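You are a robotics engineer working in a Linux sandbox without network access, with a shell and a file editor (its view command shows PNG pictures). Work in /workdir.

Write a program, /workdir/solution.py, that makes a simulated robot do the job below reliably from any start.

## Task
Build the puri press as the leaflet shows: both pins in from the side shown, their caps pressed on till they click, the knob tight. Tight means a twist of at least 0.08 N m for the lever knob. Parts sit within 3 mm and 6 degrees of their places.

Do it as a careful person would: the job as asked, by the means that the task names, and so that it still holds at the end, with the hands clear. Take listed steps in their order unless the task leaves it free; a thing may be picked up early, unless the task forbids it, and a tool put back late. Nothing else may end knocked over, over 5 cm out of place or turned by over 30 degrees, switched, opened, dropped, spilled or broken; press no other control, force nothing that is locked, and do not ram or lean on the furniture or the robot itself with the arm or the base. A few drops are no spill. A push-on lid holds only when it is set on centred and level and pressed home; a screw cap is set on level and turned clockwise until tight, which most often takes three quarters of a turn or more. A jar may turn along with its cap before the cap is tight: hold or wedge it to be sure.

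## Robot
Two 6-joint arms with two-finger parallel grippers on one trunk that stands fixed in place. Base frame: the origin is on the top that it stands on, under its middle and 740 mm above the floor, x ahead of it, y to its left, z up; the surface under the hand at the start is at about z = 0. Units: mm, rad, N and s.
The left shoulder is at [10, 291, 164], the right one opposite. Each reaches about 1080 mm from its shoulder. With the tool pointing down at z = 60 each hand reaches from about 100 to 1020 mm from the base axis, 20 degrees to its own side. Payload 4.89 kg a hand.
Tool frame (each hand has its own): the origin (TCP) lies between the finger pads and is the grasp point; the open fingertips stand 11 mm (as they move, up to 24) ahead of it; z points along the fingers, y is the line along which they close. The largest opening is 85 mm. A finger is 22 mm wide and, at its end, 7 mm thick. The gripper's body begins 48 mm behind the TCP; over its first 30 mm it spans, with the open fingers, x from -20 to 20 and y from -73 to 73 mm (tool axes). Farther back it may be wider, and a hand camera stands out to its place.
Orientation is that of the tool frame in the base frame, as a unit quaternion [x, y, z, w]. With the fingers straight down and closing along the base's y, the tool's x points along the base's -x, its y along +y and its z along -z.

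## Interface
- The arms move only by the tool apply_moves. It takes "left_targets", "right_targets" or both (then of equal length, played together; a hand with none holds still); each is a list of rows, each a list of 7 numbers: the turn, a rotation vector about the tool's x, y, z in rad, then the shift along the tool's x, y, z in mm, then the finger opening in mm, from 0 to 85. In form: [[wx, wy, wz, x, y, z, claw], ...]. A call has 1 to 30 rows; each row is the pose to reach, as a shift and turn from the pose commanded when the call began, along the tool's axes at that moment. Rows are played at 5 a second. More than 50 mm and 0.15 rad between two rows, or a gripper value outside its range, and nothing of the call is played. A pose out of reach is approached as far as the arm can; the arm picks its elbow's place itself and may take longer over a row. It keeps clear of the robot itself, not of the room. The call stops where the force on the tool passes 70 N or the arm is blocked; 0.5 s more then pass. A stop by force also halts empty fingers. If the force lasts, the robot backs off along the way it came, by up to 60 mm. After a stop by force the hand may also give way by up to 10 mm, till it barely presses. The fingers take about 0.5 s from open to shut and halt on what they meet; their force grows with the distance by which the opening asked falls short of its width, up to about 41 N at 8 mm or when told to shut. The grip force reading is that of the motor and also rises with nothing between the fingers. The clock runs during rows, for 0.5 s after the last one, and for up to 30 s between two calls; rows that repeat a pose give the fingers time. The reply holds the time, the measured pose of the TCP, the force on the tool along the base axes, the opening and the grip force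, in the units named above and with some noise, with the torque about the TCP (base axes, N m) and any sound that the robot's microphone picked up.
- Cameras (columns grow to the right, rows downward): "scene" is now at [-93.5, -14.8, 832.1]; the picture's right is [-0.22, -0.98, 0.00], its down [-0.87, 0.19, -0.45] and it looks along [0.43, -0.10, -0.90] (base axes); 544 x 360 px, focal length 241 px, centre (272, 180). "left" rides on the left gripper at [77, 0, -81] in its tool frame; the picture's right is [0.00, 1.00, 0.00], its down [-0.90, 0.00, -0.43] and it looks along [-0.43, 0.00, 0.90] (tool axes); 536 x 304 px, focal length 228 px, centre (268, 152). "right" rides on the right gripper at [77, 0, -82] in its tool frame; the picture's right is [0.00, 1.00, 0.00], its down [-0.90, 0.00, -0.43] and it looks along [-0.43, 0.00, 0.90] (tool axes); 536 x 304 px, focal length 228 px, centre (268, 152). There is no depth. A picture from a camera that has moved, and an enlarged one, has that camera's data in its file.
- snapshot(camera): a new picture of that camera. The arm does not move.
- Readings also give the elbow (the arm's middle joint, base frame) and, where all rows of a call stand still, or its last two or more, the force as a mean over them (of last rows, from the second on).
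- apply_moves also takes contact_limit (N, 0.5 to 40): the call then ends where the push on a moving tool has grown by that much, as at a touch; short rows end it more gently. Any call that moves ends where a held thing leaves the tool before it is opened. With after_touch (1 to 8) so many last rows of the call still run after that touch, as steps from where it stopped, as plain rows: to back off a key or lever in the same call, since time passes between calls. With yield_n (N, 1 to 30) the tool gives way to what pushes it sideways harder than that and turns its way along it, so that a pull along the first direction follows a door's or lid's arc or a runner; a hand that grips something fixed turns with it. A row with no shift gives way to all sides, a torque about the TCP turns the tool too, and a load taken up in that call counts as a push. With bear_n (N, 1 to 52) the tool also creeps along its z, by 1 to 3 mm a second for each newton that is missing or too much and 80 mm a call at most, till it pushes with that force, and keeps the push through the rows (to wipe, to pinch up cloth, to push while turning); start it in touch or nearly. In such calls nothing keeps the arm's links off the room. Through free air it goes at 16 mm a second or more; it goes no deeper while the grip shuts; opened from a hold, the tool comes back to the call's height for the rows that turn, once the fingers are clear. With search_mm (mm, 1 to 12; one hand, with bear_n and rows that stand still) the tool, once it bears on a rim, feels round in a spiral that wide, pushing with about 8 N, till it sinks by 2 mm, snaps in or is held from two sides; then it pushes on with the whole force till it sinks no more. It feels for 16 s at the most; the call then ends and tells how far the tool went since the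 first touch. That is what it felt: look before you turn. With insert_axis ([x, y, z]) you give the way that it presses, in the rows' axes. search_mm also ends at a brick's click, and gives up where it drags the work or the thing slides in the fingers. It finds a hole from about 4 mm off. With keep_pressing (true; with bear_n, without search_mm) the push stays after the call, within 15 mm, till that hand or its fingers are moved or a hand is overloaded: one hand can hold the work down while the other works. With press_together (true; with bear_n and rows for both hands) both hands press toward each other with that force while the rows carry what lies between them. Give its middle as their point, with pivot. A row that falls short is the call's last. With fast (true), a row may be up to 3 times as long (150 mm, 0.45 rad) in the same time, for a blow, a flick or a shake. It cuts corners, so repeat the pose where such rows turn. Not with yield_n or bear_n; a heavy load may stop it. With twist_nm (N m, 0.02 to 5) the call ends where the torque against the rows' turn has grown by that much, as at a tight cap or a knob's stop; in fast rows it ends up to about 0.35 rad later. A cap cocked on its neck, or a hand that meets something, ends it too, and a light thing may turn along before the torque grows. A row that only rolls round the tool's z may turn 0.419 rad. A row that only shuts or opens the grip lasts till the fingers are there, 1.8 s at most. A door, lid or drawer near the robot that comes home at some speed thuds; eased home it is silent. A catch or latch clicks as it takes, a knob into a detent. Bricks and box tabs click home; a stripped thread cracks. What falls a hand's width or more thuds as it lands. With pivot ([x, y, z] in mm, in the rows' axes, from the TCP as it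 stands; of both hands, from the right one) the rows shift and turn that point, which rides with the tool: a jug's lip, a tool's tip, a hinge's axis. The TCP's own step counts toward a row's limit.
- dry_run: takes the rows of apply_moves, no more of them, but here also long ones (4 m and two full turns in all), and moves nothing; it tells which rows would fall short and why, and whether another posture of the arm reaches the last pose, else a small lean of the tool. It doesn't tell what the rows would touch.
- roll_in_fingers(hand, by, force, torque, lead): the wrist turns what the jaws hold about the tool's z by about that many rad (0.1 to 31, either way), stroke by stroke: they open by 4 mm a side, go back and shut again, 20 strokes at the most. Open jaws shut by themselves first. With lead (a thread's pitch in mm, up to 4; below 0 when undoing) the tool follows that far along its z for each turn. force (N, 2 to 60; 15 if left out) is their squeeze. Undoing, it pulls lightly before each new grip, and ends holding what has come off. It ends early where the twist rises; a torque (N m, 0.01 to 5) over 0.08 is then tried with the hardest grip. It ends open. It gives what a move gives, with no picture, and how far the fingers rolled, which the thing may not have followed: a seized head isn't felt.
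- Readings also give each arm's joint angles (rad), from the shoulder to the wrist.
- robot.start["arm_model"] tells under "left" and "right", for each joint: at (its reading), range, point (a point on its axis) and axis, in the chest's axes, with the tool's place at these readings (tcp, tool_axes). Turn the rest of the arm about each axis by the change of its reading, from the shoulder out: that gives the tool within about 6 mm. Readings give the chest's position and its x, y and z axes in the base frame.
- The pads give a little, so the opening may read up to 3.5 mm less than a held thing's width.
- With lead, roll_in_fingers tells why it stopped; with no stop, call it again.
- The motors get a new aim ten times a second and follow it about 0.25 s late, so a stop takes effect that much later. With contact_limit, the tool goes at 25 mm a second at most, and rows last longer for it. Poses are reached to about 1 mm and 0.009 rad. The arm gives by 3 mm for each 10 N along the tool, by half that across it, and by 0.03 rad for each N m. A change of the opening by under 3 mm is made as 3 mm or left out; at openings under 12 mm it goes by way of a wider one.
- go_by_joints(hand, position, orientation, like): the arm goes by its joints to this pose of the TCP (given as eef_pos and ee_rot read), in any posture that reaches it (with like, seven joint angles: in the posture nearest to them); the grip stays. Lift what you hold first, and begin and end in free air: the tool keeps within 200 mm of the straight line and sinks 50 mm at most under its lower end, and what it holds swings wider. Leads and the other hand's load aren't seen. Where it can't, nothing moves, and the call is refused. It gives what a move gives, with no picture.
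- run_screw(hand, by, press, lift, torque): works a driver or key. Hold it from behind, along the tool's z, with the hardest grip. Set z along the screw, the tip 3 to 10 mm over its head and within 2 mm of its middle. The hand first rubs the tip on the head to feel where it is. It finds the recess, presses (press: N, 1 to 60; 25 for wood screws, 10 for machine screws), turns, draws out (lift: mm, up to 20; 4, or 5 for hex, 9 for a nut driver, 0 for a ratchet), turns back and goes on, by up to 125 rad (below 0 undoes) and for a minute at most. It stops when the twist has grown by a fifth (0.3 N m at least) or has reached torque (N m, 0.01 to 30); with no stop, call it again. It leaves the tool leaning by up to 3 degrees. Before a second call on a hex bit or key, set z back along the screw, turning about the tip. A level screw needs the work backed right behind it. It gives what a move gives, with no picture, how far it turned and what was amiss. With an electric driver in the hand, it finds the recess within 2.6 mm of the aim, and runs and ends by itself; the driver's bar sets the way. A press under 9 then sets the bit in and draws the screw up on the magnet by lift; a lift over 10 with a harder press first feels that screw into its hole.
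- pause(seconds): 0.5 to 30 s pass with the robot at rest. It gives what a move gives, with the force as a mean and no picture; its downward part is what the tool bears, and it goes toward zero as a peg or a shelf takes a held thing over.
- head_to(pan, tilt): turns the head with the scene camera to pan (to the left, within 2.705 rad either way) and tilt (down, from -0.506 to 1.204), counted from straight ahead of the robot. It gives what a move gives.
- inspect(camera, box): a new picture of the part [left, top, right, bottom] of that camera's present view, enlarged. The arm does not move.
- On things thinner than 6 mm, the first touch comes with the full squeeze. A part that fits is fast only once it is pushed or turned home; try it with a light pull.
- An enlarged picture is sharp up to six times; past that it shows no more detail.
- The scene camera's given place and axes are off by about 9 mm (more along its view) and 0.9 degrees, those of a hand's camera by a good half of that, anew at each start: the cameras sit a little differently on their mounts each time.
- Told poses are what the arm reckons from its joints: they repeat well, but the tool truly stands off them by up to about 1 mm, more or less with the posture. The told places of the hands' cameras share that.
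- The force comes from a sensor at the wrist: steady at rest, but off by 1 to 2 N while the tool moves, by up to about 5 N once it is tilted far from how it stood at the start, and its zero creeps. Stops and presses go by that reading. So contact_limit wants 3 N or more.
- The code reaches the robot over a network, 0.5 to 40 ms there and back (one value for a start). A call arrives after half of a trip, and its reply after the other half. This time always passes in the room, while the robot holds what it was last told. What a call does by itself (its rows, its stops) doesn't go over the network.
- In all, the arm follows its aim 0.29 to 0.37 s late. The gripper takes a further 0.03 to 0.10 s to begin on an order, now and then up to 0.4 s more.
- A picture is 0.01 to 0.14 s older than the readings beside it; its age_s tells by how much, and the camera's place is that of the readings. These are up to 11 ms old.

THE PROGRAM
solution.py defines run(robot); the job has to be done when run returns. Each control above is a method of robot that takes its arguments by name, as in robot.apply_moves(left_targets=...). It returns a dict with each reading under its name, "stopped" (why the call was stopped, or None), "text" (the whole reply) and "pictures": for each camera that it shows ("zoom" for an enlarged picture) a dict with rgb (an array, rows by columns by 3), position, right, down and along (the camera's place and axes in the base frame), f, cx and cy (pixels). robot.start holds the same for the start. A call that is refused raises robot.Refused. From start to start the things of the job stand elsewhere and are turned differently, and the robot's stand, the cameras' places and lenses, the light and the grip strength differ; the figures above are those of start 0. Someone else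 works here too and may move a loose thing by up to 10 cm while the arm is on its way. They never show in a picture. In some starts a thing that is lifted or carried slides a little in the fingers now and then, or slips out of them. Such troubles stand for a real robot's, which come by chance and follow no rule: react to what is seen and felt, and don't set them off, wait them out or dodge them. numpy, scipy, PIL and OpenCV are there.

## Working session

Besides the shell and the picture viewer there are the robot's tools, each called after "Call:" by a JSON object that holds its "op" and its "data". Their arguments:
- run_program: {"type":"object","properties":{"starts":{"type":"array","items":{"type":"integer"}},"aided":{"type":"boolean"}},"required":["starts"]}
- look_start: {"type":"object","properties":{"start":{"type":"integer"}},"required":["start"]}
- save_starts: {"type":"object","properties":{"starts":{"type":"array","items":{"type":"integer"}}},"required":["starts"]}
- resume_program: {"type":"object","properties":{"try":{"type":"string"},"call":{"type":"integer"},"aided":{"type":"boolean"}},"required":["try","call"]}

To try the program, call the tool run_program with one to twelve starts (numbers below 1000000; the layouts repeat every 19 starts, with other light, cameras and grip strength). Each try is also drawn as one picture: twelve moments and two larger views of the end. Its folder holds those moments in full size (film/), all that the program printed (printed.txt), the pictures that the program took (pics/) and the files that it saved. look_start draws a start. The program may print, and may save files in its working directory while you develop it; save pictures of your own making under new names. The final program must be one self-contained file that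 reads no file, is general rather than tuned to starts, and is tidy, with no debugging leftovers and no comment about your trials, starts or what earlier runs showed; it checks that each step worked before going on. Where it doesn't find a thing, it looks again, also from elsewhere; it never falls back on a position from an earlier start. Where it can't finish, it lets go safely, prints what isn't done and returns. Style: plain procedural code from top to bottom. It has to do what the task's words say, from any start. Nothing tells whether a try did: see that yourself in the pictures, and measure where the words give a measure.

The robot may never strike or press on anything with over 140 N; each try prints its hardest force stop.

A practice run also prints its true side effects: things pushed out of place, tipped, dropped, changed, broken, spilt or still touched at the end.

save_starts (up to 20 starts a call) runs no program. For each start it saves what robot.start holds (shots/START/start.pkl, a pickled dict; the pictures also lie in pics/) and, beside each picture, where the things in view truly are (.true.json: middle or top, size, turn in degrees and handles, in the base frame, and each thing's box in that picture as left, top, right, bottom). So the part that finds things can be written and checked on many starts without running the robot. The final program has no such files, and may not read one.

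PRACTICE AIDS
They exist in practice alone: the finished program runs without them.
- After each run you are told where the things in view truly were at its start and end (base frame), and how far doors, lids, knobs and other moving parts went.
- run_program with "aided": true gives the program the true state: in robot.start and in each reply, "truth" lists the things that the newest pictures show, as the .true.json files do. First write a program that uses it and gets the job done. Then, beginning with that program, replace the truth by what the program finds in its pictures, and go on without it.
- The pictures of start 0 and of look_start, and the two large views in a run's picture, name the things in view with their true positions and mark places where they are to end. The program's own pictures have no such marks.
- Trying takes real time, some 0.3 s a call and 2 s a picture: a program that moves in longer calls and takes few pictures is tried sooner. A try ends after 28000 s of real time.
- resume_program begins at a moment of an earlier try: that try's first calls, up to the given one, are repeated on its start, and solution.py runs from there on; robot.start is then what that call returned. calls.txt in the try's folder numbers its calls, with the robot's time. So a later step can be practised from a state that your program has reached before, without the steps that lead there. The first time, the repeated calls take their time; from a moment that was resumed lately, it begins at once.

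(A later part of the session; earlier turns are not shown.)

```bash
cd /workdir && wc -l src/*.py && cat build.sh && cat src/a_geo.py src/b_fit.py
```

```text
  271 src/a_geo.py
  295 src/b_fit.py
  221 src/c_move.py
  173 src/d_find.py
  560 src/e_job.py
   95 src/z_dev.py
 1615 total
#!/bin/bash
cd /workdir
if [ "$1" = final ]; then cat src/[a-e]_*.py > solution.py; else cat src/[a-e]_*.py src/z_dev.py > solution.py; fi
python -c "import solution" && python -m pyflakes solution.py 2>/dev/null; rm -rf __pycache__; wc -l solution.py
"""Builds the puri press: plate, far pin and cap, lever, near pin and cap, knob.

Every part is found by fitting its outline to the pictures of the hand cameras. One hand
carries a part while the other hand's camera watches it being lined up with the base.
Lengths are in mm, angles in rad; a pose is a 4 x 4 matrix in the robot's base frame.
"""
from functools import lru_cache, partial

import cv2
import numpy as np
from numpy.linalg import inv, norm
from scipy.spatial.transform import Rotation

EX, EY, EZ = np.eye(3)
DOWN = np.diag([-1.0, 1.0, -1.0])       # tool pointing down, its camera toward the robot
SIDE = {"left": 1, "right": -1}
OTHER = {"left": "right", "right": "left"}
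BOARD = 12.0                            # height of the board's top
PLATE_TOP = 36.0                        # and of the plate's top on the base
WORK_PLACE = (230, 420)                 # how far from the base parts are searched for
WRIST = 242                             # from the TCP back to the middle of the wrist
LUG = 21.4                              # from the middle of a hinge to a lug's outer face

link = {}       # the robot and its latest reading
lens = {}       # camera: its picture size, focal length and told place
mount = {}      # camera: how far it truly sits off its told place
claw = {}       # hand: the opening asked for
held = {}       # name: the hand that carries it, its grip, and its pose in the tool frame
where = {}      # name: pose of each thing that has been found
built = []      # names of the parts that are on the base
fast = []       # names of the caps that have clicked, and of the knob once it is tight
snags = []      # tool poses at which a grip has failed


# ---------------------------------------------------------------- poses

def unit(v):
    return np.asarray(v, float) / (norm(v, axis=-1, keepdims=True) + 1e-12)


def turn(w):
    return Rotation.from_rotvec(w).as_matrix()


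def rotvec(R):
    return Rotation.from_matrix(R).as_rotvec()


def frame(p=(0, 0, 0), R=np.eye(3)):
    T = np.eye(4)
    T[:3, :3], T[:3, 3] = R, p
    return T


def at(T, points):
    """The points, given in the frame T, in the frame that T is given in."""
    return np.asarray(points, float) @ T[:3, :3].T + T[:3, 3]


def moved(T, shift):
    return frame(shift) @ T


def swing(a, b):
    """The smallest turn that takes direction a to direction b."""
    axis = np.cross(a, b)
    return (unit(axis) if norm(axis) > 1e-9 else EX) * np.arctan2(norm(axis), a @ b)


# ---------------------------------------------------------------- shapes
# A shape is a list of rods, boxes and drawn rings with rounded edges. Each lists points on
# its edges as (point, tangent, normal of one face, normal of the other face).

def circle(z, radius, count):
    angle = (np.arange(count) + 0.5) * 2 * np.pi / count
    out = np.stack([np.cos(angle), np.sin(angle), 0 * angle], 1)
    return z * EZ + radius * out, np.cross(EZ, out), out


def solid(T, soft, edges, **size):
    edges = np.array(edges) @ T[:3, :3].T
    edges[:, 0] += T[:3, 3]
    return dict(size, T=T, back=inv(T), soft=soft, edges=edges)


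def rod(a, b, radius, radius_b=None, soft=0.5):
    a, b = np.array(a, float), np.array(b, float)
    half = norm(b - a) / 2 - soft
    ra, rb = radius - soft, (radius_b or radius) - soft
    taper, edges = (rb - ra) / (2 * half), []
    for end, r in ((-1, ra), (1, rb)):
        points, tangents, out = circle(end * half, r, int(24 + 1.2 * r))
        edges += list(np.stack([points, tangents, 0 * out + end * EZ, unit(out - taper * EZ)], 1))
    T = frame((a + b) / 2, turn(swing(EZ, unit(b - a))))
    return solid(T, soft, edges, half=half, radius=(ra + rb) / 2, taper=taper)


def box(low, high, soft=0.6, T=np.eye(4)):
    low, high = np.minimum(low, high) + soft, np.maximum(low, high) - soft
    half, edges = (high - low) / 2, []
    for i in range(3):
        along, one, two = np.roll(np.eye(3), -i, 0)
        count = int(min(3 + half[i] / 3, 30))
        for t in (np.arange(count) + 0.5) * 2 / count - 1:
            edges += [[half * (t * along + p * one + q * two), along, p * one, q * two]
                      for p in (-1, 1) for q in (-1, 1)]
    return solid(T @ frame((low + high) / 2), soft, edges, corner=half)


def ring(centre, normal, radius, seam=False):
    points, tangents, out = circle(0, radius, 32)
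    face = out if seam else 0 * out + EZ
    edges = np.stack([points, tangents, face, face], 1)
    return solid(frame(centre, turn(swing(EZ, normal))), 0, edges)


def eye(x, z, half_width):
    """The bored barrel with which plate and lever sit in their hinges."""
    return [rod([x, -half_width, z], [x, half_width, z], 10),
            ring([x, half_width, z], EY, 5.5), ring([x, -half_width, z], -EY, 5.5)]


def lugs(x, z):
    """The two lugs of one of the base's hinges."""
    return [part for s in (-1, 1) for part in (
        rod([x, s * 12.6, z], [x, s * LUG, z], 11), box([x - 10.5, s * 12.6, 18], [x + 10.5, s * LUG, z - 5.8]),
        ring([x, s * LUG, z], s * EY, 5.5), ring([x, s * 12.6, z], -s * EY, 5.5))]


# Each part goes onto the base along its own -z.
SHAPES = {
    "base": [rod([0, 0, 10.3], [0, 0, 20], 75), *lugs(93.2, 31), *lugs(-93.2, 54.2),
             box([71, -LUG, 10.3], [104, LUG, 19.6]), box([-71, -LUG, 10.3], [-104, LUG, 19.6])],
    "plate": [rod([0, 0, 0], [0, 0, 5], 75), box([-58, -8.7, 1], [61.6, 8.7, 25.7]),
              box([58.9, -11.4, 5], [89, 11.4, 17.8]), *eye(93.2, 11, 11.6)],
    "lever": [box([4, -8, -7.6], [205, 8, 7.6]), rod([205.4, 0, -7.9], [205.4, 0, 7.9], 11.9),
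              rod([205.4, 0, 0], [205.4, 0, 19.9], 3.9, soft=0.9), *eye(0, 0, 11.6)],
    "pin": [rod([0, 0, 0], [0, 0, 16], 8, soft=1), rod([0, 0, 2], [0, 0, -51.6], 3.9, soft=0),
            rod([0, 0, -51.6], [0, 0, -54.3], 3.9, 2.2, soft=0)],
    "cap": [rod([0, 0, 0], [0, 0, 16], 8.9, soft=1), ring([0, 0, 0], -EZ, 4.6), ring([0, 0, 10.2], EZ, 8.9, seam=True)],
    "knob": [rod([0, 0, 0], [0, 0, 16], 10), rod([0, 0, 15.3], [0, 0, 32], 16, soft=4.5),
             ring([0, 0, 0], -EZ, 4.4)],
    "leaflet": [box([0, -210, 0], [3, 210, 303], T=frame(R=turn(0.506 * EY)))],
}
MIDDLE = {"base": (0, 0, 20), "plate": (0, 0, 8), "lever": (103, 0, 0), "pin": (0, 0, -15),
          "cap": (0, 0, 8), "knob": (0, 0, 19), "leaflet": (0, 0, 0)}
SPREAD = {"base": 112, "plate": 105, "lever": 116, "pin": 40, "cap": 13, "knob": 22, "leaflet": 230}
ROUND = ("pin", "cap", "knob")
# The ways a thing can lie: its turn, and the height of its middle over what it lies on.
RESTS = {
    "base": [(0 * EX, 20)], "plate": [(0 * EX, 8)], "leaflet": [(0 * EX, -BOARD)],
    "lever": [(0 * EX, 13), (1.571 * EX, 12), (-1.571 * EX, 12), (3.142 * EX, 14)],
    "pin": [(1.571 * EY, 10)],
    "cap": [(1.571 * EY, 13), (0 * EX, 8), (3.142 * EX, 8)],
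    "knob": [(0 * EX, 19), (1.571 * EY, 16), (1.28 * EY, 15), (3.142 * EX, 13)],
}
# The colour of a thing, as weights of log red, green and blue that set it off from wood.
GREY, GOLD, RED, WHITE = (-1, 0, 1), (0, 0.7, -0.7), (0.7, -0.7, 0), (-0.2, 0.2, 0.4)
TINT = {"base": GREY, "plate": GREY, "lever": GREY, "pin": GOLD, "cap": RED, "knob": RED, "leaflet": WHITE}


def kind(name):
    return name.split()[-1]


def middle(name, pose=None):
    return at(where[name] if pose is None else pose, MIDDLE[kind(name)])


def fingertip(opening):
    """How far the fingertips stand ahead of the TCP."""
    return 24 - 13 * ((opening - 10) / 75) ** 2


@lru_cache(maxsize=None)
def gripper(opening):
    """The hand with its camera and wrist, in the tool frame."""
    tip, y, knuckle = fingertip(opening), opening / 2, 56 + opening / 9
    parts = [box([-20, -38, -80], [20, 38, -49]), box([-32, -42, -100], [32, 42, -76]),
             rod([0, 0, -90], [0, 0, -280], 44), box([40, -24, -120], [94, 24, -84]),
             box([-75, -24, -150], [0, 24, -105])]
    for s in (-1, 1):
        hinge, root = np.array([0, s * (y + 6), tip - 40]), np.array([0, s * 14, -60])
        bar = frame(hinge, turn(swing(-EZ, unit(root - hinge))))
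        parts += [box([-11, s * y, tip - 38], [11, s * (y + 7), tip]),
                  box([-8, s * (y + 5), tip - 45], [8, s * (y + 15), tip - 5]),
                  box([-19, -s * 4, 4], [19, s * 14, -norm(root - hinge)], T=bar),
                  rod([0, s * (y + 16), tip - 42], [0, s * (y + 28), tip - 58], 9),
                  rod([0, s * (y + 28), tip - 58], [0, s * knuckle, -70], 9)]
    return parts


def dots(shape):
    return np.concatenate([part["edges"][:, 0] for part in shape])


def lowest(shape, T):
    return min(at(T, part["edges"][:, 0])[:, 2].min() - part["soft"] for part in shape)


def gap(shape, points):
    """Distance of each point from the shape."""
    least = np.full(len(points), 1e3)
    for part in shape:
        p = at(part["back"], points)
        if "corner" in part:
            q = abs(p) - part["corner"]
        elif "radius" in part:
            q = np.c_[abs(p[:, 2]) - part["half"], norm(p[:, :2], axis=1) - part["radius"]]
        else:
            continue
        least = np.minimum(least, norm(np.maximum(q, 0), axis=1) + np.minimum(q.max(1), 0) - part["soft"])
    return least


def apart(one, pose, other, other_pose):
    """The least distance between two shapes."""
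    T = inv(pose) @ other_pose
    return min(gap(one, at(T, dots(other))).min(), gap(other, at(inv(T), dots(one))).min())


def covered(shape, points, viewpoint):
    """Which of the points the shape hides from the viewpoint."""
    hit = np.zeros(len(points), bool)
    for part in shape:
        p, grow = at(part["back"], points), 0.7 * part["soft"] - 0.3
        d = at(part["back"], viewpoint) - p + 1e-9
        if "corner" in part:
            mid, reach = -p / d, (part["corner"] + grow) / abs(d)
        elif "radius" in part:
            flat = (d[:, :2] ** 2).sum(1)
            t = -(p[:, :2] * d[:, :2]).sum(1) / flat
            radius = part["radius"] - abs(part["taper"]) * part["half"] + grow
            inside = radius ** 2 - ((p + t[:, None] * d)[:, :2] ** 2).sum(1)
            mid = np.c_[t, -p[:, 2] / d[:, 2]]
            reach = np.c_[np.sqrt(np.maximum(inside, 0) / flat), (part["half"] + grow) / abs(d[:, 2])]
        else:
            continue
        hit |= np.maximum((mid - reach).max(1), 0) < np.minimum((mid + reach).min(1), 0.9)
    return hit


def outline(shape, viewpoint):
    """The edges that show from the viewpoint: points, tangents, outward normals, and
    whether each is on the silhouette."""
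    found = []
    for part in shape:
        points, tangents, one, two = part["edges"].transpose(1, 0, 2)
        sight = unit(viewpoint - points)
        face_one, face_two = (one * sight).sum(1), (two * sight).sum(1)
        out = unit(np.cross(tangents, sight))
        out *= np.where(((one + two) * out).sum(1) < 0, -1, 1)[:, None]
        rim = face_one * face_two < 0
        keep = rim | ((face_one > 0) & (part["soft"] < 1.1))
        points = points + part["soft"] * np.where(rim[:, None], out, unit(one + two))
        found.append([x[keep] for x in (points, tangents, out, rim)])
        if "radius" in part:
            p, R = at(part["back"], viewpoint), part["T"][:3, :3]
            cos = (part["radius"] + part["soft"] + part["taper"] * p[2]) / (norm(p[:2]) + 1e-9)
            count, toward = int(3 + part["half"] * 0.7), unit(p * [1, 1, 0])
            z = ((np.arange(count) + 0.5) * 2 / count - 1)[:, None] * part["half"]
            for s in (-1, 1) if abs(cos) < 0.98 else ():
                side = cos * toward + s * np.sqrt(1 - cos ** 2) * np.cross(EZ, toward)
                out, along = unit(side - part["taper"] * EZ), EZ + part["taper"] * side
                points = at(part["T"], part["radius"] * side + z * along + part["soft"] * out)
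                found.append([points, 0 * z + R @ unit(along), 0 * z + R @ out, np.ones(count, bool)])
    found = [np.concatenate(x) for x in zip(*found)]
    shows = ~covered(shape, found[0], viewpoint)
    return [x[shows] for x in found]


# ---------------------------------------------------------------- fitting shapes to pictures

SEEN, SURE = 0.42, 0.6          # shares of an outline that have to show in the pictures
LOOSE = [8, 8, 8, 10, 10, 20]   # play of a loose part, in mm and hundredths of a rad


def nudge(x):
    """The small pose for a shift in mm and a turn in hundredths of a rad."""
    return frame(x[:3], turn(x[3:] / 100))


def told(picture):
    """The pose of the camera as the picture tells it."""
    axes = np.stack([picture["right"], picture["down"], picture["along"]], 1)
    return frame(picture["position"], Rotation.from_matrix(axes).as_matrix())


def make_view(camera, picture, hands):
    """A picture made ready for fitting; hands are the shapes and poses that may hide things in it."""
    smooth = cv2.GaussianBlur(picture["rgb"].astype(np.float32), (0, 0), 0.6)
    return dict(camera=camera, told=told(picture), f=picture["f"], centre=np.array([picture["cx"], picture["cy"]]),
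                rgb=smooth, logs=np.log(smooth + 12), hands=hands, off=np.zeros(6), maps={})


def eye_of(view):
    """The corrected pose of the view's camera."""
    return view["told"] @ nudge(mount[view["camera"]] + view["off"])


def pixels(view, points):
    q = at(inv(eye_of(view)), points)
    return q[..., :2] / np.maximum(q[..., 2:], 1e-3) * view["f"] + view["centre"]


def pixels_per_mm(view, point):
    return view["f"] / norm(point - eye_of(view)[:3, 3])


def unhidden(view, name, points):
    """Which points lie in the picture with no hand or other thing in front of them."""
    uv, viewpoint = pixels(view, points), eye_of(view)[:3, 3]
    free = ((uv > 3) & (uv < np.array(view["rgb"].shape[1::-1]) - 3)).all(1)
    for shape, T in view["hands"] + [(SHAPES[kind(n)], T) for n, T in where.items() if n != name]:
        free[free] = ~covered(shape, at(inv(T), points[free]), at(inv(T), viewpoint))
    return free


def traced(view, name, pose):
    """The thing's outline at this pose: points, their pixels and outward directions in the
    picture, and whether each is on the silhouette."""
    points, tangents, out, rim = outline(SHAPES[kind(name)], at(inv(pose), eye_of(view)[:3, 3]))
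    uv, ahead, beyond = (pixels(view, at(pose, points + 0.1 * d)) for d in (0, tangents, out))
    across = unit(ahead - uv)[:, ::-1] * [-1, 1]
    return points, uv, across * np.where(((beyond - uv) * across).sum(1) < 0, -1, 1)[:, None], rim


def sample(image, uv):
    uv = (uv - 0.5).astype(np.float32)
    return cv2.remap(image, uv[..., 0], uv[..., 1], cv2.INTER_CUBIC, borderMode=cv2.BORDER_REPLICATE)


def marks(view, name, pose, span):
    """The picture's edges within span mm of the thing's outline, or None if it hardly shows."""
    points, uv, across, rim = traced(view, name, pose)
    free = unhidden(view, name, at(pose, points))
    if free.sum() < 12:
        return None
    points, uv, across, rim = points[free], uv[free], across[free], rim[free]
    scale = pixels_per_mm(view, middle(name, pose))
    span = np.clip(span * scale, 1.2, 40)
    steps = np.arange(-2 * int(span) - 4, 2 * int(span) + 5) * 0.5
    line, along = uv[:, None] + steps[:, None] * across[:, None], across[:, None, ::-1] * [-1, 1]
    profile = sum(sample(view["rgb"], line + t * along) for t in (-1.5, 0, 1.5)) / 3
    steps, slope = steps[1:-1], norm(profile[:, 2:] - profile[:, :-2], axis=2)
    peak = (slope >= np.roll(slope, 1, 1)) & (slope >= np.roll(slope, -1, 1)) & (abs(steps) <= span)
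    merit = peak * slope / (slope + 15) * np.exp(-0.5 * (steps / span) ** 2)
    if kind(name) == "pin":     # highlights on brass make edges too, but its colour doesn't end there
        colour = cv2.blur(np.log(np.maximum(profile, 0) + 12) @ TINT["pin"], (5, 1))
        merit[rim] *= np.clip(0.5 + 15 * (colour[:, :-2] - colour[:, 2:]), 0.1, 1.2)[rim]
    row, best = np.arange(len(uv)), np.clip(merit.argmax(1), 1, len(steps) - 2)
    a, b, c = (slope[row, best + k] for k in (-1, 0, 1))
    off = steps[best] + np.clip(0.25 * (a - c) / np.minimum(a - 2 * b + c, -1e-6), -0.25, 0.25)
    weight = (merit[row, best] > 0.2) * np.where(rim, 1, 0.5)
    sharp = peak[row, best] * np.clip(b / 12 - 0.2, 0, 1) * np.exp(-0.5 * (off / max(0.6, 0.35 * scale)) ** 2)
    sides = sample(view["logs"], uv[:, None] + np.array([-1, 1])[:, None] * across[:, None] * max(2, 1.2 * scale))
    tinted = np.clip((sides[:, 0] - sides[:, 1]) @ TINT[kind(name)] / 0.2, -1, 1)
    return dict(points=points, uv=uv + off[:, None] * across, across=across, rim=rim, weight=weight, scale=scale,
                sharp=sharp, tinted=tinted[rim], share=free.mean())


def match(views, name, pose):
    """How much the pictures speak for the pose, and what share of its outline they bear out."""
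    seen = [m for m in (marks(view, name, pose, 0.8) for view in views) if m]
    if not seen:
        return -np.inf, 0.0
    sharp, tinted = (np.concatenate([m[key] for m in seen]) for key in ("sharp", "tinted"))
    shown = 2 * max(m["share"] for m in seen)
    if kind(name) in ROUND:
        sharp = sharp * np.clip(2.5 * tinted.sum() / max(len(tinted), 1), 0, 1) * min(1, 0.1 + shown)
    return (sharp - 0.35).sum(), sharp.mean() * min(1, 0.4 + shown)


def fit(views, guesses, spans, calibrate=False):
    """Moves the things, and the cameras a little, till the outlines lie on the pictures' edges.
    guesses: name -> (pose, axes, how far it may shift along and turn about these axes).
    With the light a thing looks a little fatter or thinner; that is allowed for in each picture."""
    names, cameras = list(guesses), sorted({view["camera"] for view in views}) if calibrate else []
    x = np.array([np.zeros(6)] * len(names) + [view["off"] for view in views] + [mount[c] for c in cameras])
    play = np.array([guesses[n][2] for n in names] + [[0.6] * 3 + [0.1] * 3] * len(views)
                    + [[6] * 3 + [1] * 3] * len(cameras), float).ravel()
    play = np.r_[play, np.full(len(views) * len(names), 0.15)]
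    poses = {n: guesses[n][0] for n in names}
    for span in spans:
        slopes, errors, weights = [np.zeros((0, len(play)))], [[]], [[]]
        for v, view in enumerate(views):
            C = eye_of(view)
            for i, name in enumerate(names):
                m = marks(view, name, poses[name], span)
                if m:
                    points, axes = at(poses[name], m["points"]), guesses[name][1]
                    q, noise = at(inv(C), points), max(0.4, 0.12 * m["scale"])
                    pull = np.c_[m["across"], -(m["across"] * q[:, :2]).sum(1) / q[:, 2]] * view["f"] / q[:, 2:]
                    push, lever = pull @ C[:3, :3].T, points - middle(name, poses[name])
                    J, swell = np.zeros((len(q), *x.shape)), np.zeros((len(q), len(views), len(names)))
                    J[:, i] = np.c_[push @ axes, np.cross(lever, push) @ axes / 100]
                    J[:, len(names) + v] = -np.c_[pull, np.cross(q, pull) / 100]
                    if calibrate:
                        J[:, len(names) + len(views) + cameras.index(view["camera"])] = J[:, len(names) + v]
                    swell[:, v, i] = m["rim"] * m["scale"]
                    slopes.append(np.c_[J.reshape(len(q), -1), swell.reshape(len(q), -1)] / noise)
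                    errors.append(((m["uv"] - pixels(view, points)) * m["across"]).sum(1) / noise)
                    weights.append(m["weight"] / 4)
        J, error, weight = np.vstack(slopes), np.concatenate(errors), np.concatenate(weights)
        step, so_far = np.zeros(len(play)), np.pad(x.ravel(), (0, len(play) - x.size))
        for tolerance in np.array([5, 5, 2, 1, 1, 1]) * max(1, 3 * span):
            w = weight / (1 + ((error - J @ step) / tolerance) ** 2)
            step = np.linalg.solve(J.T @ (J * w[:, None]) + np.diag(play ** -2), J.T @ (w * error) - so_far / play ** 2)
        x = x + step[:x.size].reshape(x.shape)
        for name, change in zip(names, x):
            pose, axes, _ = guesses[name]
            about = frame(middle(name, pose), axes)
            poses[name] = about @ nudge(change) @ inv(about) @ pose
        for view, off in zip(views, x[len(names):]):
            view["off"] = off
        mount.update(zip(cameras, x[len(names) + len(views):]))
    return poses


def edge_maps(view, what, shrink):
    """For creases and for silhouettes, and for 16 directions: how like such an edge each spot
    of the shrunken picture is."""
    if (what, shrink) not in view["maps"]:
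        rgb, logs = (cv2.resize(view[key], None, fx=shrink, fy=shrink, interpolation=cv2.INTER_AREA)
                     for key in ("rgb", "logs"))
        (dx, dy), (tx, ty) = (np.gradient(image, axis=(1, 0)) for image in (rgb, logs @ np.float32(TINT[what])))
        xx, xy, yy = (dx * dx).sum(2), (dx * dy).sum(2), (dy * dy).sum(2)
        maps, part = np.zeros((2, 16, *xx.shape), np.int8), 0.5 if TINT[what] == GREY else 0.75
        for k in range(16):
            cos, sin = float(np.cos(k * np.pi / 8)), float(np.sin(k * np.pi / 8))
            across = np.maximum(cos * cos * xx + 2 * cos * sin * xy + sin * sin * yy, 0)
            slope = np.maximum(np.sqrt(across) - np.sqrt(np.maximum(xx + yy - across, 0)), 0)
            edge, tint = slope / (slope + 10), np.clip(-(cos * tx + sin * ty) / 0.1, -1, 1)
            for rim, raw in enumerate((0.5 * edge, (1 - part) * edge + part * tint)):
                wide = cv2.GaussianBlur(cv2.dilate(raw, np.ones((3, 3))), (0, 0), 0.8)
                maps[rim, k, 1:-1, 1:-1] = 120 * wide[1:-1, 1:-1]
        view["maps"][what, shrink] = maps
    return view["maps"][what, shrink]


def sweep(view, name, turns, places, slack):
    """A score for each turn of the thing and each place of its middle, blurred by slack mm."""
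    centre, C, mid = places.mean(0), eye_of(view), MIDDLE[kind(name)]
    shrink = min(1, 2 ** (round(2 * np.log2(1.5 / (slack * pixels_per_mm(view, centre)))) / 2))
    maps, ahead, scores = edge_maps(view, kind(name), shrink), at(inv(C), places).astype(np.float32), []
    rows, columns = maps.shape[2:]
    for R in turns:
        pose = frame(centre - R @ mid, R)
        points, _, across, rim = traced(view, name, pose)
        some = np.flatnonzero(unhidden(view, name, at(pose, points)) | (np.ptp(places, axis=0).max() > 40))
        if len(some) < 12:
            scores.append(np.zeros(len(places)))
            continue
        some = some[np.linspace(0, len(some) - 1, 90 if len(places) > 999 else 300).astype(int)]
        way = np.rint(np.arctan2(across[some, 1], across[some, 0]) * 8 / np.pi).astype(int) % 16
        q = ((points[some] - mid) @ R.T @ C[:3, :3]).astype(np.float32)
        zoom = np.float32(view["f"] * shrink) / np.maximum(ahead[:, 2:] + q[:, 2], 1)
        u, v = (np.clip((ahead[:, k, None] + q[:, k]) * zoom + np.float32(view["centre"][k] * shrink),
                        0, size - 1).astype(np.int32) for k, size in enumerate((columns, rows)))
        scores.append(maps.take(((rim[some] * 16 + way) * rows + v) * columns + u).mean(1))
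    return np.array(scores)


def peaks(views, name, turns, places, slack, count):
    """The likeliest (score, pose) from a sweep, each at another place."""
    scores, found = sum(sweep(view, name, turns, places, slack) for view in views), []
    for _ in range(count):
        t, p = np.unravel_index(scores.argmax(), scores.shape)
        found.append((scores[t, p], frame(places[p] - turns[t] @ MIDDLE[kind(name)], turns[t])))
        scores[:, norm(places - places[p], axis=1) < 4 * slack] = -np.inf
    return found


def lattice(reach, step):
    """Evenly spaced points round the origin, as far out along each axis as reach tells."""
    ticks = [np.arange(-(r // step), r // step + 1) * step for r in reach]
    return np.stack(np.meshgrid(*ticks), -1).reshape(-1, len(reach))


def close_in(views, name, pose, axes, play, reach, arc):
    """Closes in on a pose that is right to within reach mm and arc rad: first by ever finer
    sweeps, along and about those of the axes that have play, then by fitting."""
    views, slack = [dict(view) for view in views], max(reach / 5, 0.9)
    while reach > 1.5:
        step = max(slack / SPREAD[kind(name)], arc / 10)
        places = middle(name, pose) + lattice(reach * (play[:3] > 2), slack) @ axes.T
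        turns = turn(lattice([arc], step) * axes[:, play[3:].argmax()]) @ pose[:3, :3]
        pose = peaks(views, name, turns, places, slack, 1)[0][1]
        reach, arc, slack = 1.3 * slack, min(1.3 * step, arc), slack / 2
    pose = fit(views, {name: (pose, axes, play)}, [2, 1.4, 1, 0.7])[name]
    return (*match(views, name, pose), pose)


def home_in(views, name, pose, axes, play, reach):
    """The match and the exact pose of a thing that is within reach mm of this pose. The outline
    of a cap is much the same at any turn, so for a cap several turns are tried."""
    play, about = np.array(play), frame(middle(name, pose))
    hinge = axes[:, play[3:].argmax()]
    if kind(name) == "cap" and reach and abs(hinge @ pose[:3, 2]) < 0.8:
        turned = [about @ frame(R=turn(angle * hinge)) @ inv(about) @ pose for angle in np.linspace(-1.4, 1.4, 9)]
        return best(close_in(views, name, guess, axes, play, reach, 0) for guess in turned)
    return close_in(views, name, pose, axes, play, reach, 2 * reach / SPREAD[kind(name)])


def best(results):
    return max(results, key=lambda result: result[0], default=(-np.inf, 0.0, None))


def clashes(name, pose):
    """Whether the thing at this pose would be inside another one that looks like it."""
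    solids = [part for part in SHAPES[kind(name)] if "corner" in part or "radius" in part]
    cores = at(pose, [part["T"][:3, 3] for part in solids])
    depths = np.array([-gap([part], part["T"][None, :3, 3])[0] for part in solids])
    return any((gap(SHAPES[kind(other)], at(inv(T), cores)) < 0.6 * depths - 1.5).any()
               for other, T in where.items() if other != name and TINT[kind(other)] == TINT[kind(name)])


def rough(views, name, centre, reach, floors, count):
    """Likely poses of a thing that lies within reach (x, y) of centre, on one of the floors."""
    what = kind(name)
    slack = np.clip(SPREAD[what] / 20, 2, 8)
    grid = lattice(reach, 1.3 * slack) + centre[:2]
    grid = np.vstack([np.c_[grid, np.full(len(grid), floor + 10.0)] for floor in floors])
    if what in ROUND:
        coloured = np.zeros(len(grid), bool)
        for view in views:
            colour = view["logs"] @ TINT[what]
            colour = cv2.dilate(colour, np.ones((9, 9))) - np.median(colour)
            shows = unhidden(view, name, grid + 10 * EZ) & unhidden(view, name, grid)
            u, v = pixels(view, grid[shows]).astype(int).T
            coloured[shows] |= colour[v, u] > 0.12
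        grid = grid[coloured]
        for other in where:
            if other != name and TINT[kind(other)] == TINT[what] and abs(middle(other)[2] - floors[0]) < 35:
                level = grid * [1, 1, 0] + middle(other) * EZ
                grid = grid[gap(SHAPES[kind(other)], at(inv(where[other]), level)) > 6]
    found = []
    for lie, height in RESTS[what] if len(grid) else []:
        steps = 1 if what in ROUND and not lie[1] else 2 * int(max(1.6 * SPREAD[what] / slack, 10))
        yaws = np.linspace(-0.3, 0.3, 15) if what == "leaflet" else np.arange(steps) * 2 * np.pi / steps
        likely = peaks(views, name, turn(np.outer(yaws, EZ)) @ turn(lie), grid + (height - 10) * EZ, slack, count + 8)
        found += [(score, pose) for score, pose in likely if score > 0 and not clashes(name, pose)][:count]
    found.sort(key=lambda item: -item[0])
    return [pose for score, pose in found if score > 0.7 * found[0][0]], slack


def either_way(name, pose):
    """The pose, and those that look much like it: end for end, or for the lever upside down."""
    about = frame(MIDDLE[kind(name)])
    axes = {"leaflet": [], "lever": [EZ, EX]}.get(name, [EX if kind(name) in ROUND else EZ])
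    return [pose] + [pose @ about @ frame(R=turn(np.pi * axis)) @ inv(about) for axis in axes]


def spot(views, name, centre, reach, floors=(BOARD,), count=1):
    """The match and the pose of a thing that lies near centre."""
    play, results = [8, 8, 8, 1, 1, 10] if name in ("base", "leaflet") else LOOSE, []
    for floor in floors:
        guesses, slack = rough(views, name, centre, reach, [floor], count)
        results += [home_in(views, name, pose, np.eye(3), play, 3 + 1.5 * slack)
                    for guess in guesses for pose in either_way(name, guess)]
        results = [result for result in results if not clashes(name, result[2])]
        if best(results)[1] > SURE:
            break
    return best(results)
```

```bash
cd /workdir && cat src/c_move.py src/d_find.py
```

```text
# ---------------------------------------------------------------- moving

class Setback(Exception):
    """A step didn't go as it should."""


def tool(hand):
    reading = link["reading"]
    return frame(reading[hand + "_eef_pos"], Rotation.from_quat(reading[hand + "_ee_rot"]).as_matrix())


def opening(hand):
    return link["reading"][hand + "_opening"]


def force(hand):
    return np.array(link["reading"][hand + "_contact_force"])


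def hand_shape(hand):
    return gripper(round(opening(hand))), tool(hand)


def loads(hand):
    return [name for name, load in held.items() if load["hand"] == hand]


def take_note(reply):
    """Keeps the reading after a move and follows what is carried. Tells why the move stopped."""
    link["reading"] = reply
    link["heard"] += str(reply.get("heard", ""))
    for name, load in list(held.items()):
        where[name] = tool(load["hand"]) @ load["pose"]
        if opening(load["hand"]) < 3 or "left the tool" in (reply["stopped"] or ""):
            del held[name]
            if not started(name):
                del where[name]
            raise Setback(f"the {name} slipped out of the fingers")
    return reply["stopped"]


def easy_yaw(hand, T):
    """The yaw of the tool at which the wrist is in the middle of its range."""
    reach = at(T, -WRIST * EZ) - link["robot"].start["arm_model"][hand]["point"][0]
    return np.arctan2(reach[1], reach[0]) + SIDE[hand] * np.arcsin(min(133 / norm(reach[:2]), 1))


def unfold(hand, T):
    """A tool pose as place, lean and yaw, with the yaw inside the wrist's range."""
    lean, easy = swing(-EZ, T[:3, 2]), easy_yaw(hand, T)
    yaw = rotvec(turn(-lean) @ T[:3, :3] @ DOWN)[2]
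    return np.r_[T[:3, 3], lean, easy + (yaw - easy + np.pi) % (2 * np.pi) - np.pi]


def fold(place, lean, yaw):
    return frame(place, turn(lean) @ turn(yaw * EZ) @ DOWN)


def wrist_turn(hand, T):
    return unfold(hand, T)[6] - easy_yaw(hand, T)


def steps(hand, goals, stride=45.0, twist=0.135):
    """Poses that lead the tool from where it is through the goals."""
    poses, here = [], unfold(hand, tool(hand))
    for goal in goals:
        way = unfold(hand, goal) - here
        count = int(max(norm(way[:3]) / stride, (norm(way[3:6]) + abs(way[6])) / twist)) + 1
        poses += [fold(v[:3], v[3:6], v[6]) for v in np.linspace(here, here + way, count + 1)[1:]]
        here = here + way
    return poses


def rows(hand, start, poses):
    """The poses as rows of a call, with turns that run on unbroken past half a turn."""
    result, last = [], np.zeros(3)
    for T in inv(start) @ np.array(poses):
        w = rotvec(T[:3, :3])
        last = min((w + 2 * np.pi * k * unit(w) for k in (0, -1, 1)), key=lambda v: norm(v - last))
        result.append([*last.tolist(), *T[:3, 3].tolist(), float(claw[hand])])
    return result


def play(plans, **options):
    """Takes the hands through their poses. Tells why that stopped early, if it did."""
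    starts = {hand: tool(hand) for hand in plans}
    for first in range(0, max(map(len, plans.values())), 22):
        targets = {}
        for hand, poses in plans.items():
            part = poses[first:first + 22]
            targets[hand + "_targets"], starts[hand] = rows(hand, starts[hand], part), part[-1]
        stopped = take_note(link["robot"].apply_moves(**targets, **options))
        if stopped:
            return stopped
    return None


def move(hand, *goals, stride=45.0, **options):
    """Goes through the goals, and checks that the tool has got to the last one."""
    stopped = play({hand: steps(hand, goals, stride) + [goals[-1]]}, **options)
    if stopped or norm((tool(hand) - goals[-1])[:3, 3]) > 6:
        raise Setback(f"the {hand} hand didn't get where it was sent")


def settle(hand, goal):
    """Corrects till the tool reads the goal closely."""
    for _ in range(2):
        if norm((tool(hand) - goal)[:3, 3]) > 0.5 or norm((tool(hand) - goal)[:3, :3]) > 0.012:
            move(hand, goal, stride=5, contact_limit=8)


def feel(hand, goal, limit, stride=2.0):
    """Moves toward the goal till the push has grown by limit N. Tells how far short of the goal
    it touched, or 0 if it touched nothing."""
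    start = tool(hand)
    if not play({hand: steps(hand, [goal], stride)}, contact_limit=limit):
        return 0.0
    return max((goal - tool(hand))[:3, 3] @ unit((goal - start)[:3, 3]), 0.1)


def shift(hand, by, stride=15.0):
    play({hand: steps(hand, [moved(tool(hand), by)], stride)})


def set_fingers(hand, width):
    if claw[hand] != width:
        claw[hand] = width
        play({hand: [tool(hand)] * 3})


def reaches(hand, goals):
    """Whether a dry run takes the tool from where it is through the goals."""
    for stride, twist in ((45, 0.135), (70, 0.25), (120, 0.4), (500, 1.0)):
        poses = steps(hand, goals, stride, twist)
        if len(poses) <= 30:
            break
    try:
        reply = link["robot"].dry_run(**{hand + "_targets": rows(hand, tool(hand), poses)})
    except link["robot"].Refused:
        return False
    return not any("fall short" in key for key in reply)


def wrist_room(hand, T):
    """The least distance of the wrist's links from the board, the things, and the wall that may
    stand right behind the leaflet."""
    across = turn(easy_yaw(hand, T) * EZ) @ EY
    back = unit(np.cross(across, T[:3, 2]))
    links = np.array([(0, 0), (50, 0), (100, 0), (100, 65), (100, 130)])
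    points = at(T, -WRIST * EZ) + links @ [back, SIDE[hand] * across]
    gaps = [gap(SHAPES[kind(name)], at(inv(pose), points)).min() for name, pose in where.items()]
    wall = where["leaflet"][0, 3] + 190 if "leaflet" in where else np.inf
    return min([points[:, 2].min() - BOARD, wall - points[:, 0].max(), *gaps]) - 55


def attainable(hand, poses):
    """Whether the arm can take the tool through these poses, wherever it is now."""
    return (all(wrist_room(hand, T) > 10 for T in poses)
            and reaches(hand, [hub(hand, tool(hand)), hub(hand, poses[0]), *poses]))


def room(shape, T, skip=()):
    """The least distance of the shape at this pose from the things that lie about."""
    least = 60.0
    for name, pose in where.items():
        if name not in skip:
            if name == "leaflet" or gap(shape, at(inv(T), [middle(name)]))[0] < SPREAD[kind(name)] + least:
                least = min(least, apart(shape, T, SHAPES[kind(name)], pose))
    return least


def clearance(hand, T):
    """The least distance of the hand and its load from the board, the things and the other hand."""
    bodies = [(hand_shape(hand)[0], T)]
    bodies += [(SHAPES[kind(name)], T @ held[name]["pose"]) for name in loads(hand)]
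    others = [hand_shape(OTHER[hand])] if norm((T - tool(OTHER[hand]))[:3, 3]) < 450 else []
    return min(min([room(shape, pose, loads(hand)), lowest(shape, pose) - BOARD, wrist_room(hand, T)]
                   + [apart(shape, pose, *other) for other in others]) for shape, pose in bodies)


def hub(hand, T, height=200):
    """A pose in front of the robot where the hand can turn freely, with the wrist much as at T."""
    place, lean = [320, 190 * SIDE[hand], height], swing(-EZ, T[:3, 2])
    return fold(place, lean, easy_yaw(hand, fold(place, lean, 0)) + np.clip(wrist_turn(hand, T), -2.7, 2.7))


def route(hand, goal):
    """Waypoints to the goal that keep clear of everything, or None."""
    start = tool(hand)
    ends = [(T[:3, 3], clearance(hand, T)) for T in (start, goal)]
    choices = [[]]
    for height in (120, 180, 260, 360):
        up, over = (moved(T, max(height - T[2, 3], 0) * EZ) for T in (start, goal))
        turning = [hub(hand, start, height), hub(hand, goal, height)]
        choices += [[up], [over], [up, over], turning, [up, *turning, over]]
    for via in choices:
        if all(clearance(hand, T) > min([25] + [free - 1.5 + 0.1 * norm(T[:3, 3] - end) for end, free in ends])
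               for T in steps(hand, via + [goal], 30, 0.2)) and reaches(hand, via + [goal]):
            return via + [goal]
    return None


def travel(hand, goal):
    """Goes to the goal by a clear way. A hand that is hemmed in first feels its way up."""
    for _ in range(3):
        if norm(tool(hand) - goal) < 3:
            return
        way = route(hand, goal)
        if way:
            return move(hand, *way)
        feel(hand, moved(tool(hand), 35 * EZ), 6, 5)
    raise Setback(f"the {hand} hand has no clear way")


def go_home(*hands):
    """Takes those of the hands that are empty out to the side."""
    for hand in hands:
        if not loads(hand):
            travel(hand, frame([480, 560 * SIDE[hand], 300], DOWN))


# ---------------------------------------------------------------- looking and finding

def camera_at(camera, T=None):
    """Where a hand's camera is when its tool has this pose."""
    if camera in SIDE:
        return (tool(camera) if T is None else T) @ lens[camera]["place"] @ nudge(mount[camera])
    return lens[camera]["place"] @ nudge(mount[camera])


def look(camera, point, radius):
    """A picture enlarged to show about that radius round the point."""
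    centre, f, q = lens[camera]["centre"], lens[camera]["f"], at(inv(camera_at(camera)), point)
    half = centre / np.clip(centre[1] * norm(q) / (f * radius), 1, 6)
    aim = np.clip(q[:2] / max(q[2], 1) * f + centre, half, 2 * centre - half)
    reply = link["robot"].inspect(camera=camera, box=np.r_[aim - half, aim + half].tolist())
    return make_view(camera, reply["pictures"]["zoom"], [hand_shape(hand) for hand in SIDE])


def lookout(hand, point, bearing, slant, distance, *names):
    """Brings the hand's camera to look at the point from about that distance, along that
    bearing and that slant from straight down, with little of the named things hidden."""
    set_fingers(hand, 85)
    targets = {name: at(where[name], dots(SHAPES[kind(name)])) for name in names if name in where}
    targets = {name: p[np.argsort(norm(p - point, axis=1))[:200:5]] for name, p in targets.items()} or {"": point[None]}
    screens = {n: (SHAPES[kind(n)], T) for n, T in where.items() if norm(middle(n) - point) < SPREAD[kind(n)] + 120}
    screens["hand"] = hand_shape(OTHER[hand])
    place, options = lens[hand]["place"], []
    for veer in np.arange(-8, 9) * 0.35:
        for steeper, off, farther in ((0, -0.1, 0), (0, 0.3, 0), (0, 0.3, 70), (0.3, -0.1, 0), (-0.2, -0.25, 70)):
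            R = turn((bearing + veer) * EZ) @ turn((0.445 + off + steeper - slant) * EY) @ DOWN
            ray = R @ place[:3, :3] @ [0, np.sin(off), np.cos(off)]
            viewpoint = point - (distance + farther) * ray
            hidden = sum(np.any([covered(shape, at(inv(T), points), at(inv(T), viewpoint))
                                 for other, (shape, T) in screens.items() if other != name], 0).mean()
                         for name, points in targets.items())
            cost = abs(veer) + abs(steeper) + 0.5 * abs(off) + farther / 400 + 2 * hidden
            options.append((cost, frame(viewpoint - R @ place[:3, 3], R)))
    for _, T in sorted(options, key=lambda option: option[0]):
        if norm(tool(hand) - T) < 5:
            return
        if T[2, 3] > 100 and clearance(hand, T) > 30 and attainable(hand, [T]):
            way = route(hand, T)
            if way:
                return move(hand, *way)
    raise Setback(f"the {hand} camera has nowhere to look from")


def place_base(pose):
    """Takes the base, with all that is built on it, to be at this pose."""
    change = pose @ inv(where["base"])
    for name in ["base"] + built:
        where[name] = change @ where[name]


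def find(views, name, centre, reach, count=1):
    """The pose of a thing that has to be in the pictures."""
    _, share, pose = spot(views, name, centre, reach, count=count)
    if share < 0.7 * SEEN:
        raise Setback(f"the {name} isn't to be seen")
    return pose


def calibrate(attempt):
    """Finds the base and the leaflet, and works out from several views of the base how the
    cameras sit on their mounts."""
    where.clear()
    mount.update({camera: np.zeros(6) for camera in mount})
    go_home(*SIDE)
    take_note(link["robot"].head_to(pan=0.15 * np.sin(2.0 * attempt), tilt=1.1))
    picture = link["robot"].snapshot(camera="scene")["pictures"]["scene"]
    lens["scene"]["place"] = told(picture)
    wide = make_view("scene", picture, [hand_shape(hand) for hand in SIDE])
    views = [look("scene", np.array([350, 0, 20]), 280)]
    point = middle("base", find(views, "base", np.array([330, 0, 20]), (220, 330), 2 + attempt))
    where["leaflet"] = find([wide], "leaflet", point + 190 * EX, (150, 280), 2)
    for hand, side in SIDE.items():
        for bearing, slant, distance, radius in ((0, 0.3, 250, 130), (-1.57, 0.8, 230, 100), (1.57, 0.35, 220, 100)):
            lookout(hand, point, side * bearing + 0.2 * attempt, slant, distance)
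            views.append(look(hand, point, radius))
        go_home(hand)
    alone = [find([view], "base", point, (45, 45)) for view in views]
    guess = frame([*np.mean(alone, 0)[:2, 3], BOARD], turn(rotvec(alone[1][:3, :3]) * EZ))
    for view, pose in zip(views, alone):
        off = inv(view["told"]) @ guess @ inv(pose) @ eye_of(view)
        view["off"] = np.r_[off[:3, 3], 100 * rotvec(off[:3, :3])]
    play = [10, 10, 1, 0.1, 0.1, 5]
    where.update(fit(views, {"base": (guess, np.eye(3), play)}, [1.5, 1, 1, 0.6, 0.6, 0.5], calibrate=True))
    if min(match([view], "base", where["base"])[1] for view in views) < SEEN:
        raise Setback("the views of the base don't agree")
    where["leaflet"] = find([wide], "leaflet", middle("leaflet"), (50, 50), 2)


def overview(veer):
    """Wide pictures of the work place from the empty hands and from the head."""
    centre, views = middle("base"), []
    go_home(*SIDE)
    for hand, side in SIDE.items():
        if not loads(hand):
            lookout(hand, centre + 170 * side * EY, -side * veer, 0.1 + 0.4 * min(veer, 1), 400)
            views.append(look(hand, centre + 170 * side * EY, 400))
            go_home(hand)
    return views + [look("scene", centre + 40 * EX, 260)]


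def take_stock(veer):
    """Finds where the base and the loose parts roughly lie, the big ones first."""
    views = overview(veer)
    if home_in(views, "base", where["base"], np.eye(3), [2, 2, 1, 0.2, 0.2, 2], 0)[1] < SEEN:
        known = dict(where)
        where.clear()
        _, share, pose = spot(views, "base", middle("base", known["base"]), (130, 130), count=2)
        where.update(known)
        if share > SEEN:
            place_base(frame([*pose[:2, 3], BOARD], turn(rotvec(pose[:3, :3]) * EZ)))
    for name in sorted(STEPS, key=lambda name: -SPREAD[kind(name)]):
        if name not in built and name not in held:
            results = [home_in(views, name, where[name], np.eye(3), [2, 2, 2, 3, 3, 3], 0)] if name in where else []
            results = [result for result in results if not clashes(name, result[2])]
            if best(results)[1] < SEEN + 0.1:
                floors = (BOARD, 0) if kind(name) in ROUND else (BOARD,)
                results.append(spot(views, name, middle("base") + 40 * EX, WORK_PLACE, floors, count=2))
            if best(results)[1] > 0.7 * SEEN:
                where[name] = best(results)[2]


def identify(views, name, point, reach):
    """Whether the pictures show the thing where it should be, or else within reach of the point."""
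    results = []
    if name in where:
        floors = [middle(name)[2] - RESTS[kind(name)][0][1]] if middle(name)[2] > 40 else []
        results += [home_in(views, name, where[name], np.eye(3), LOOSE, near) for near in (0, 6)]
    else:
        floors = [PLATE_TOP] if norm((point - middle("base"))[:2]) < 120 else []
    if best(results)[1] < SURE + 0.1:
        results.append(spot(views, name, point, (reach, reach), [BOARD, 0] + floors))
    if best(results)[2] is not None:
        results += [home_in(views, name, pose, np.eye(3), LOOSE, 0) for pose in either_way(name, best(results)[2])]
    _, share, pose = best(result for result in results if result[1] and not clashes(name, result[2]))
    if share < (SURE if kind(name) == "cap" else SEEN):
        return False
    where[name] = pose
    return True


def nearer_hand(point):
    return "left" if point[1] > middle("base")[1] else "right"


def study(name, point):
    """Looks closely for the thing from two sides. Gives the pictures if it is there."""
    hand, radius, views = nearer_hand(point), SPREAD[kind(name)] + 20, []
    go_home(OTHER[hand])
    for bearing in (SIDE[hand] * 1.3, -SIDE[hand] * 0.8):
        lookout(hand, point, bearing, 0.55, 200 + radius / 2, name)
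        views.append(look(hand, point, radius))
    return views if identify(views, name, point, 25) else None


def locate(name):
    """Finds a loose part exactly, and searches for it if it isn't where it was."""
    views = name in where and study(name, middle(name))
    for veer in (0.0, 1.0, 2.2):
        if not views:
            where.pop(name, None)
            floors = (BOARD, 0, PLATE_TOP)
            guesses, _ = rough(overview(veer), name, middle("base") + 40 * EX, WORK_PLACE, floors, 2)
            for guess in guesses[:3]:
                views = views or study(name, middle(name, guess))
    if not views:
        raise Setback(f"the {name} isn't to be found")
    return views
```

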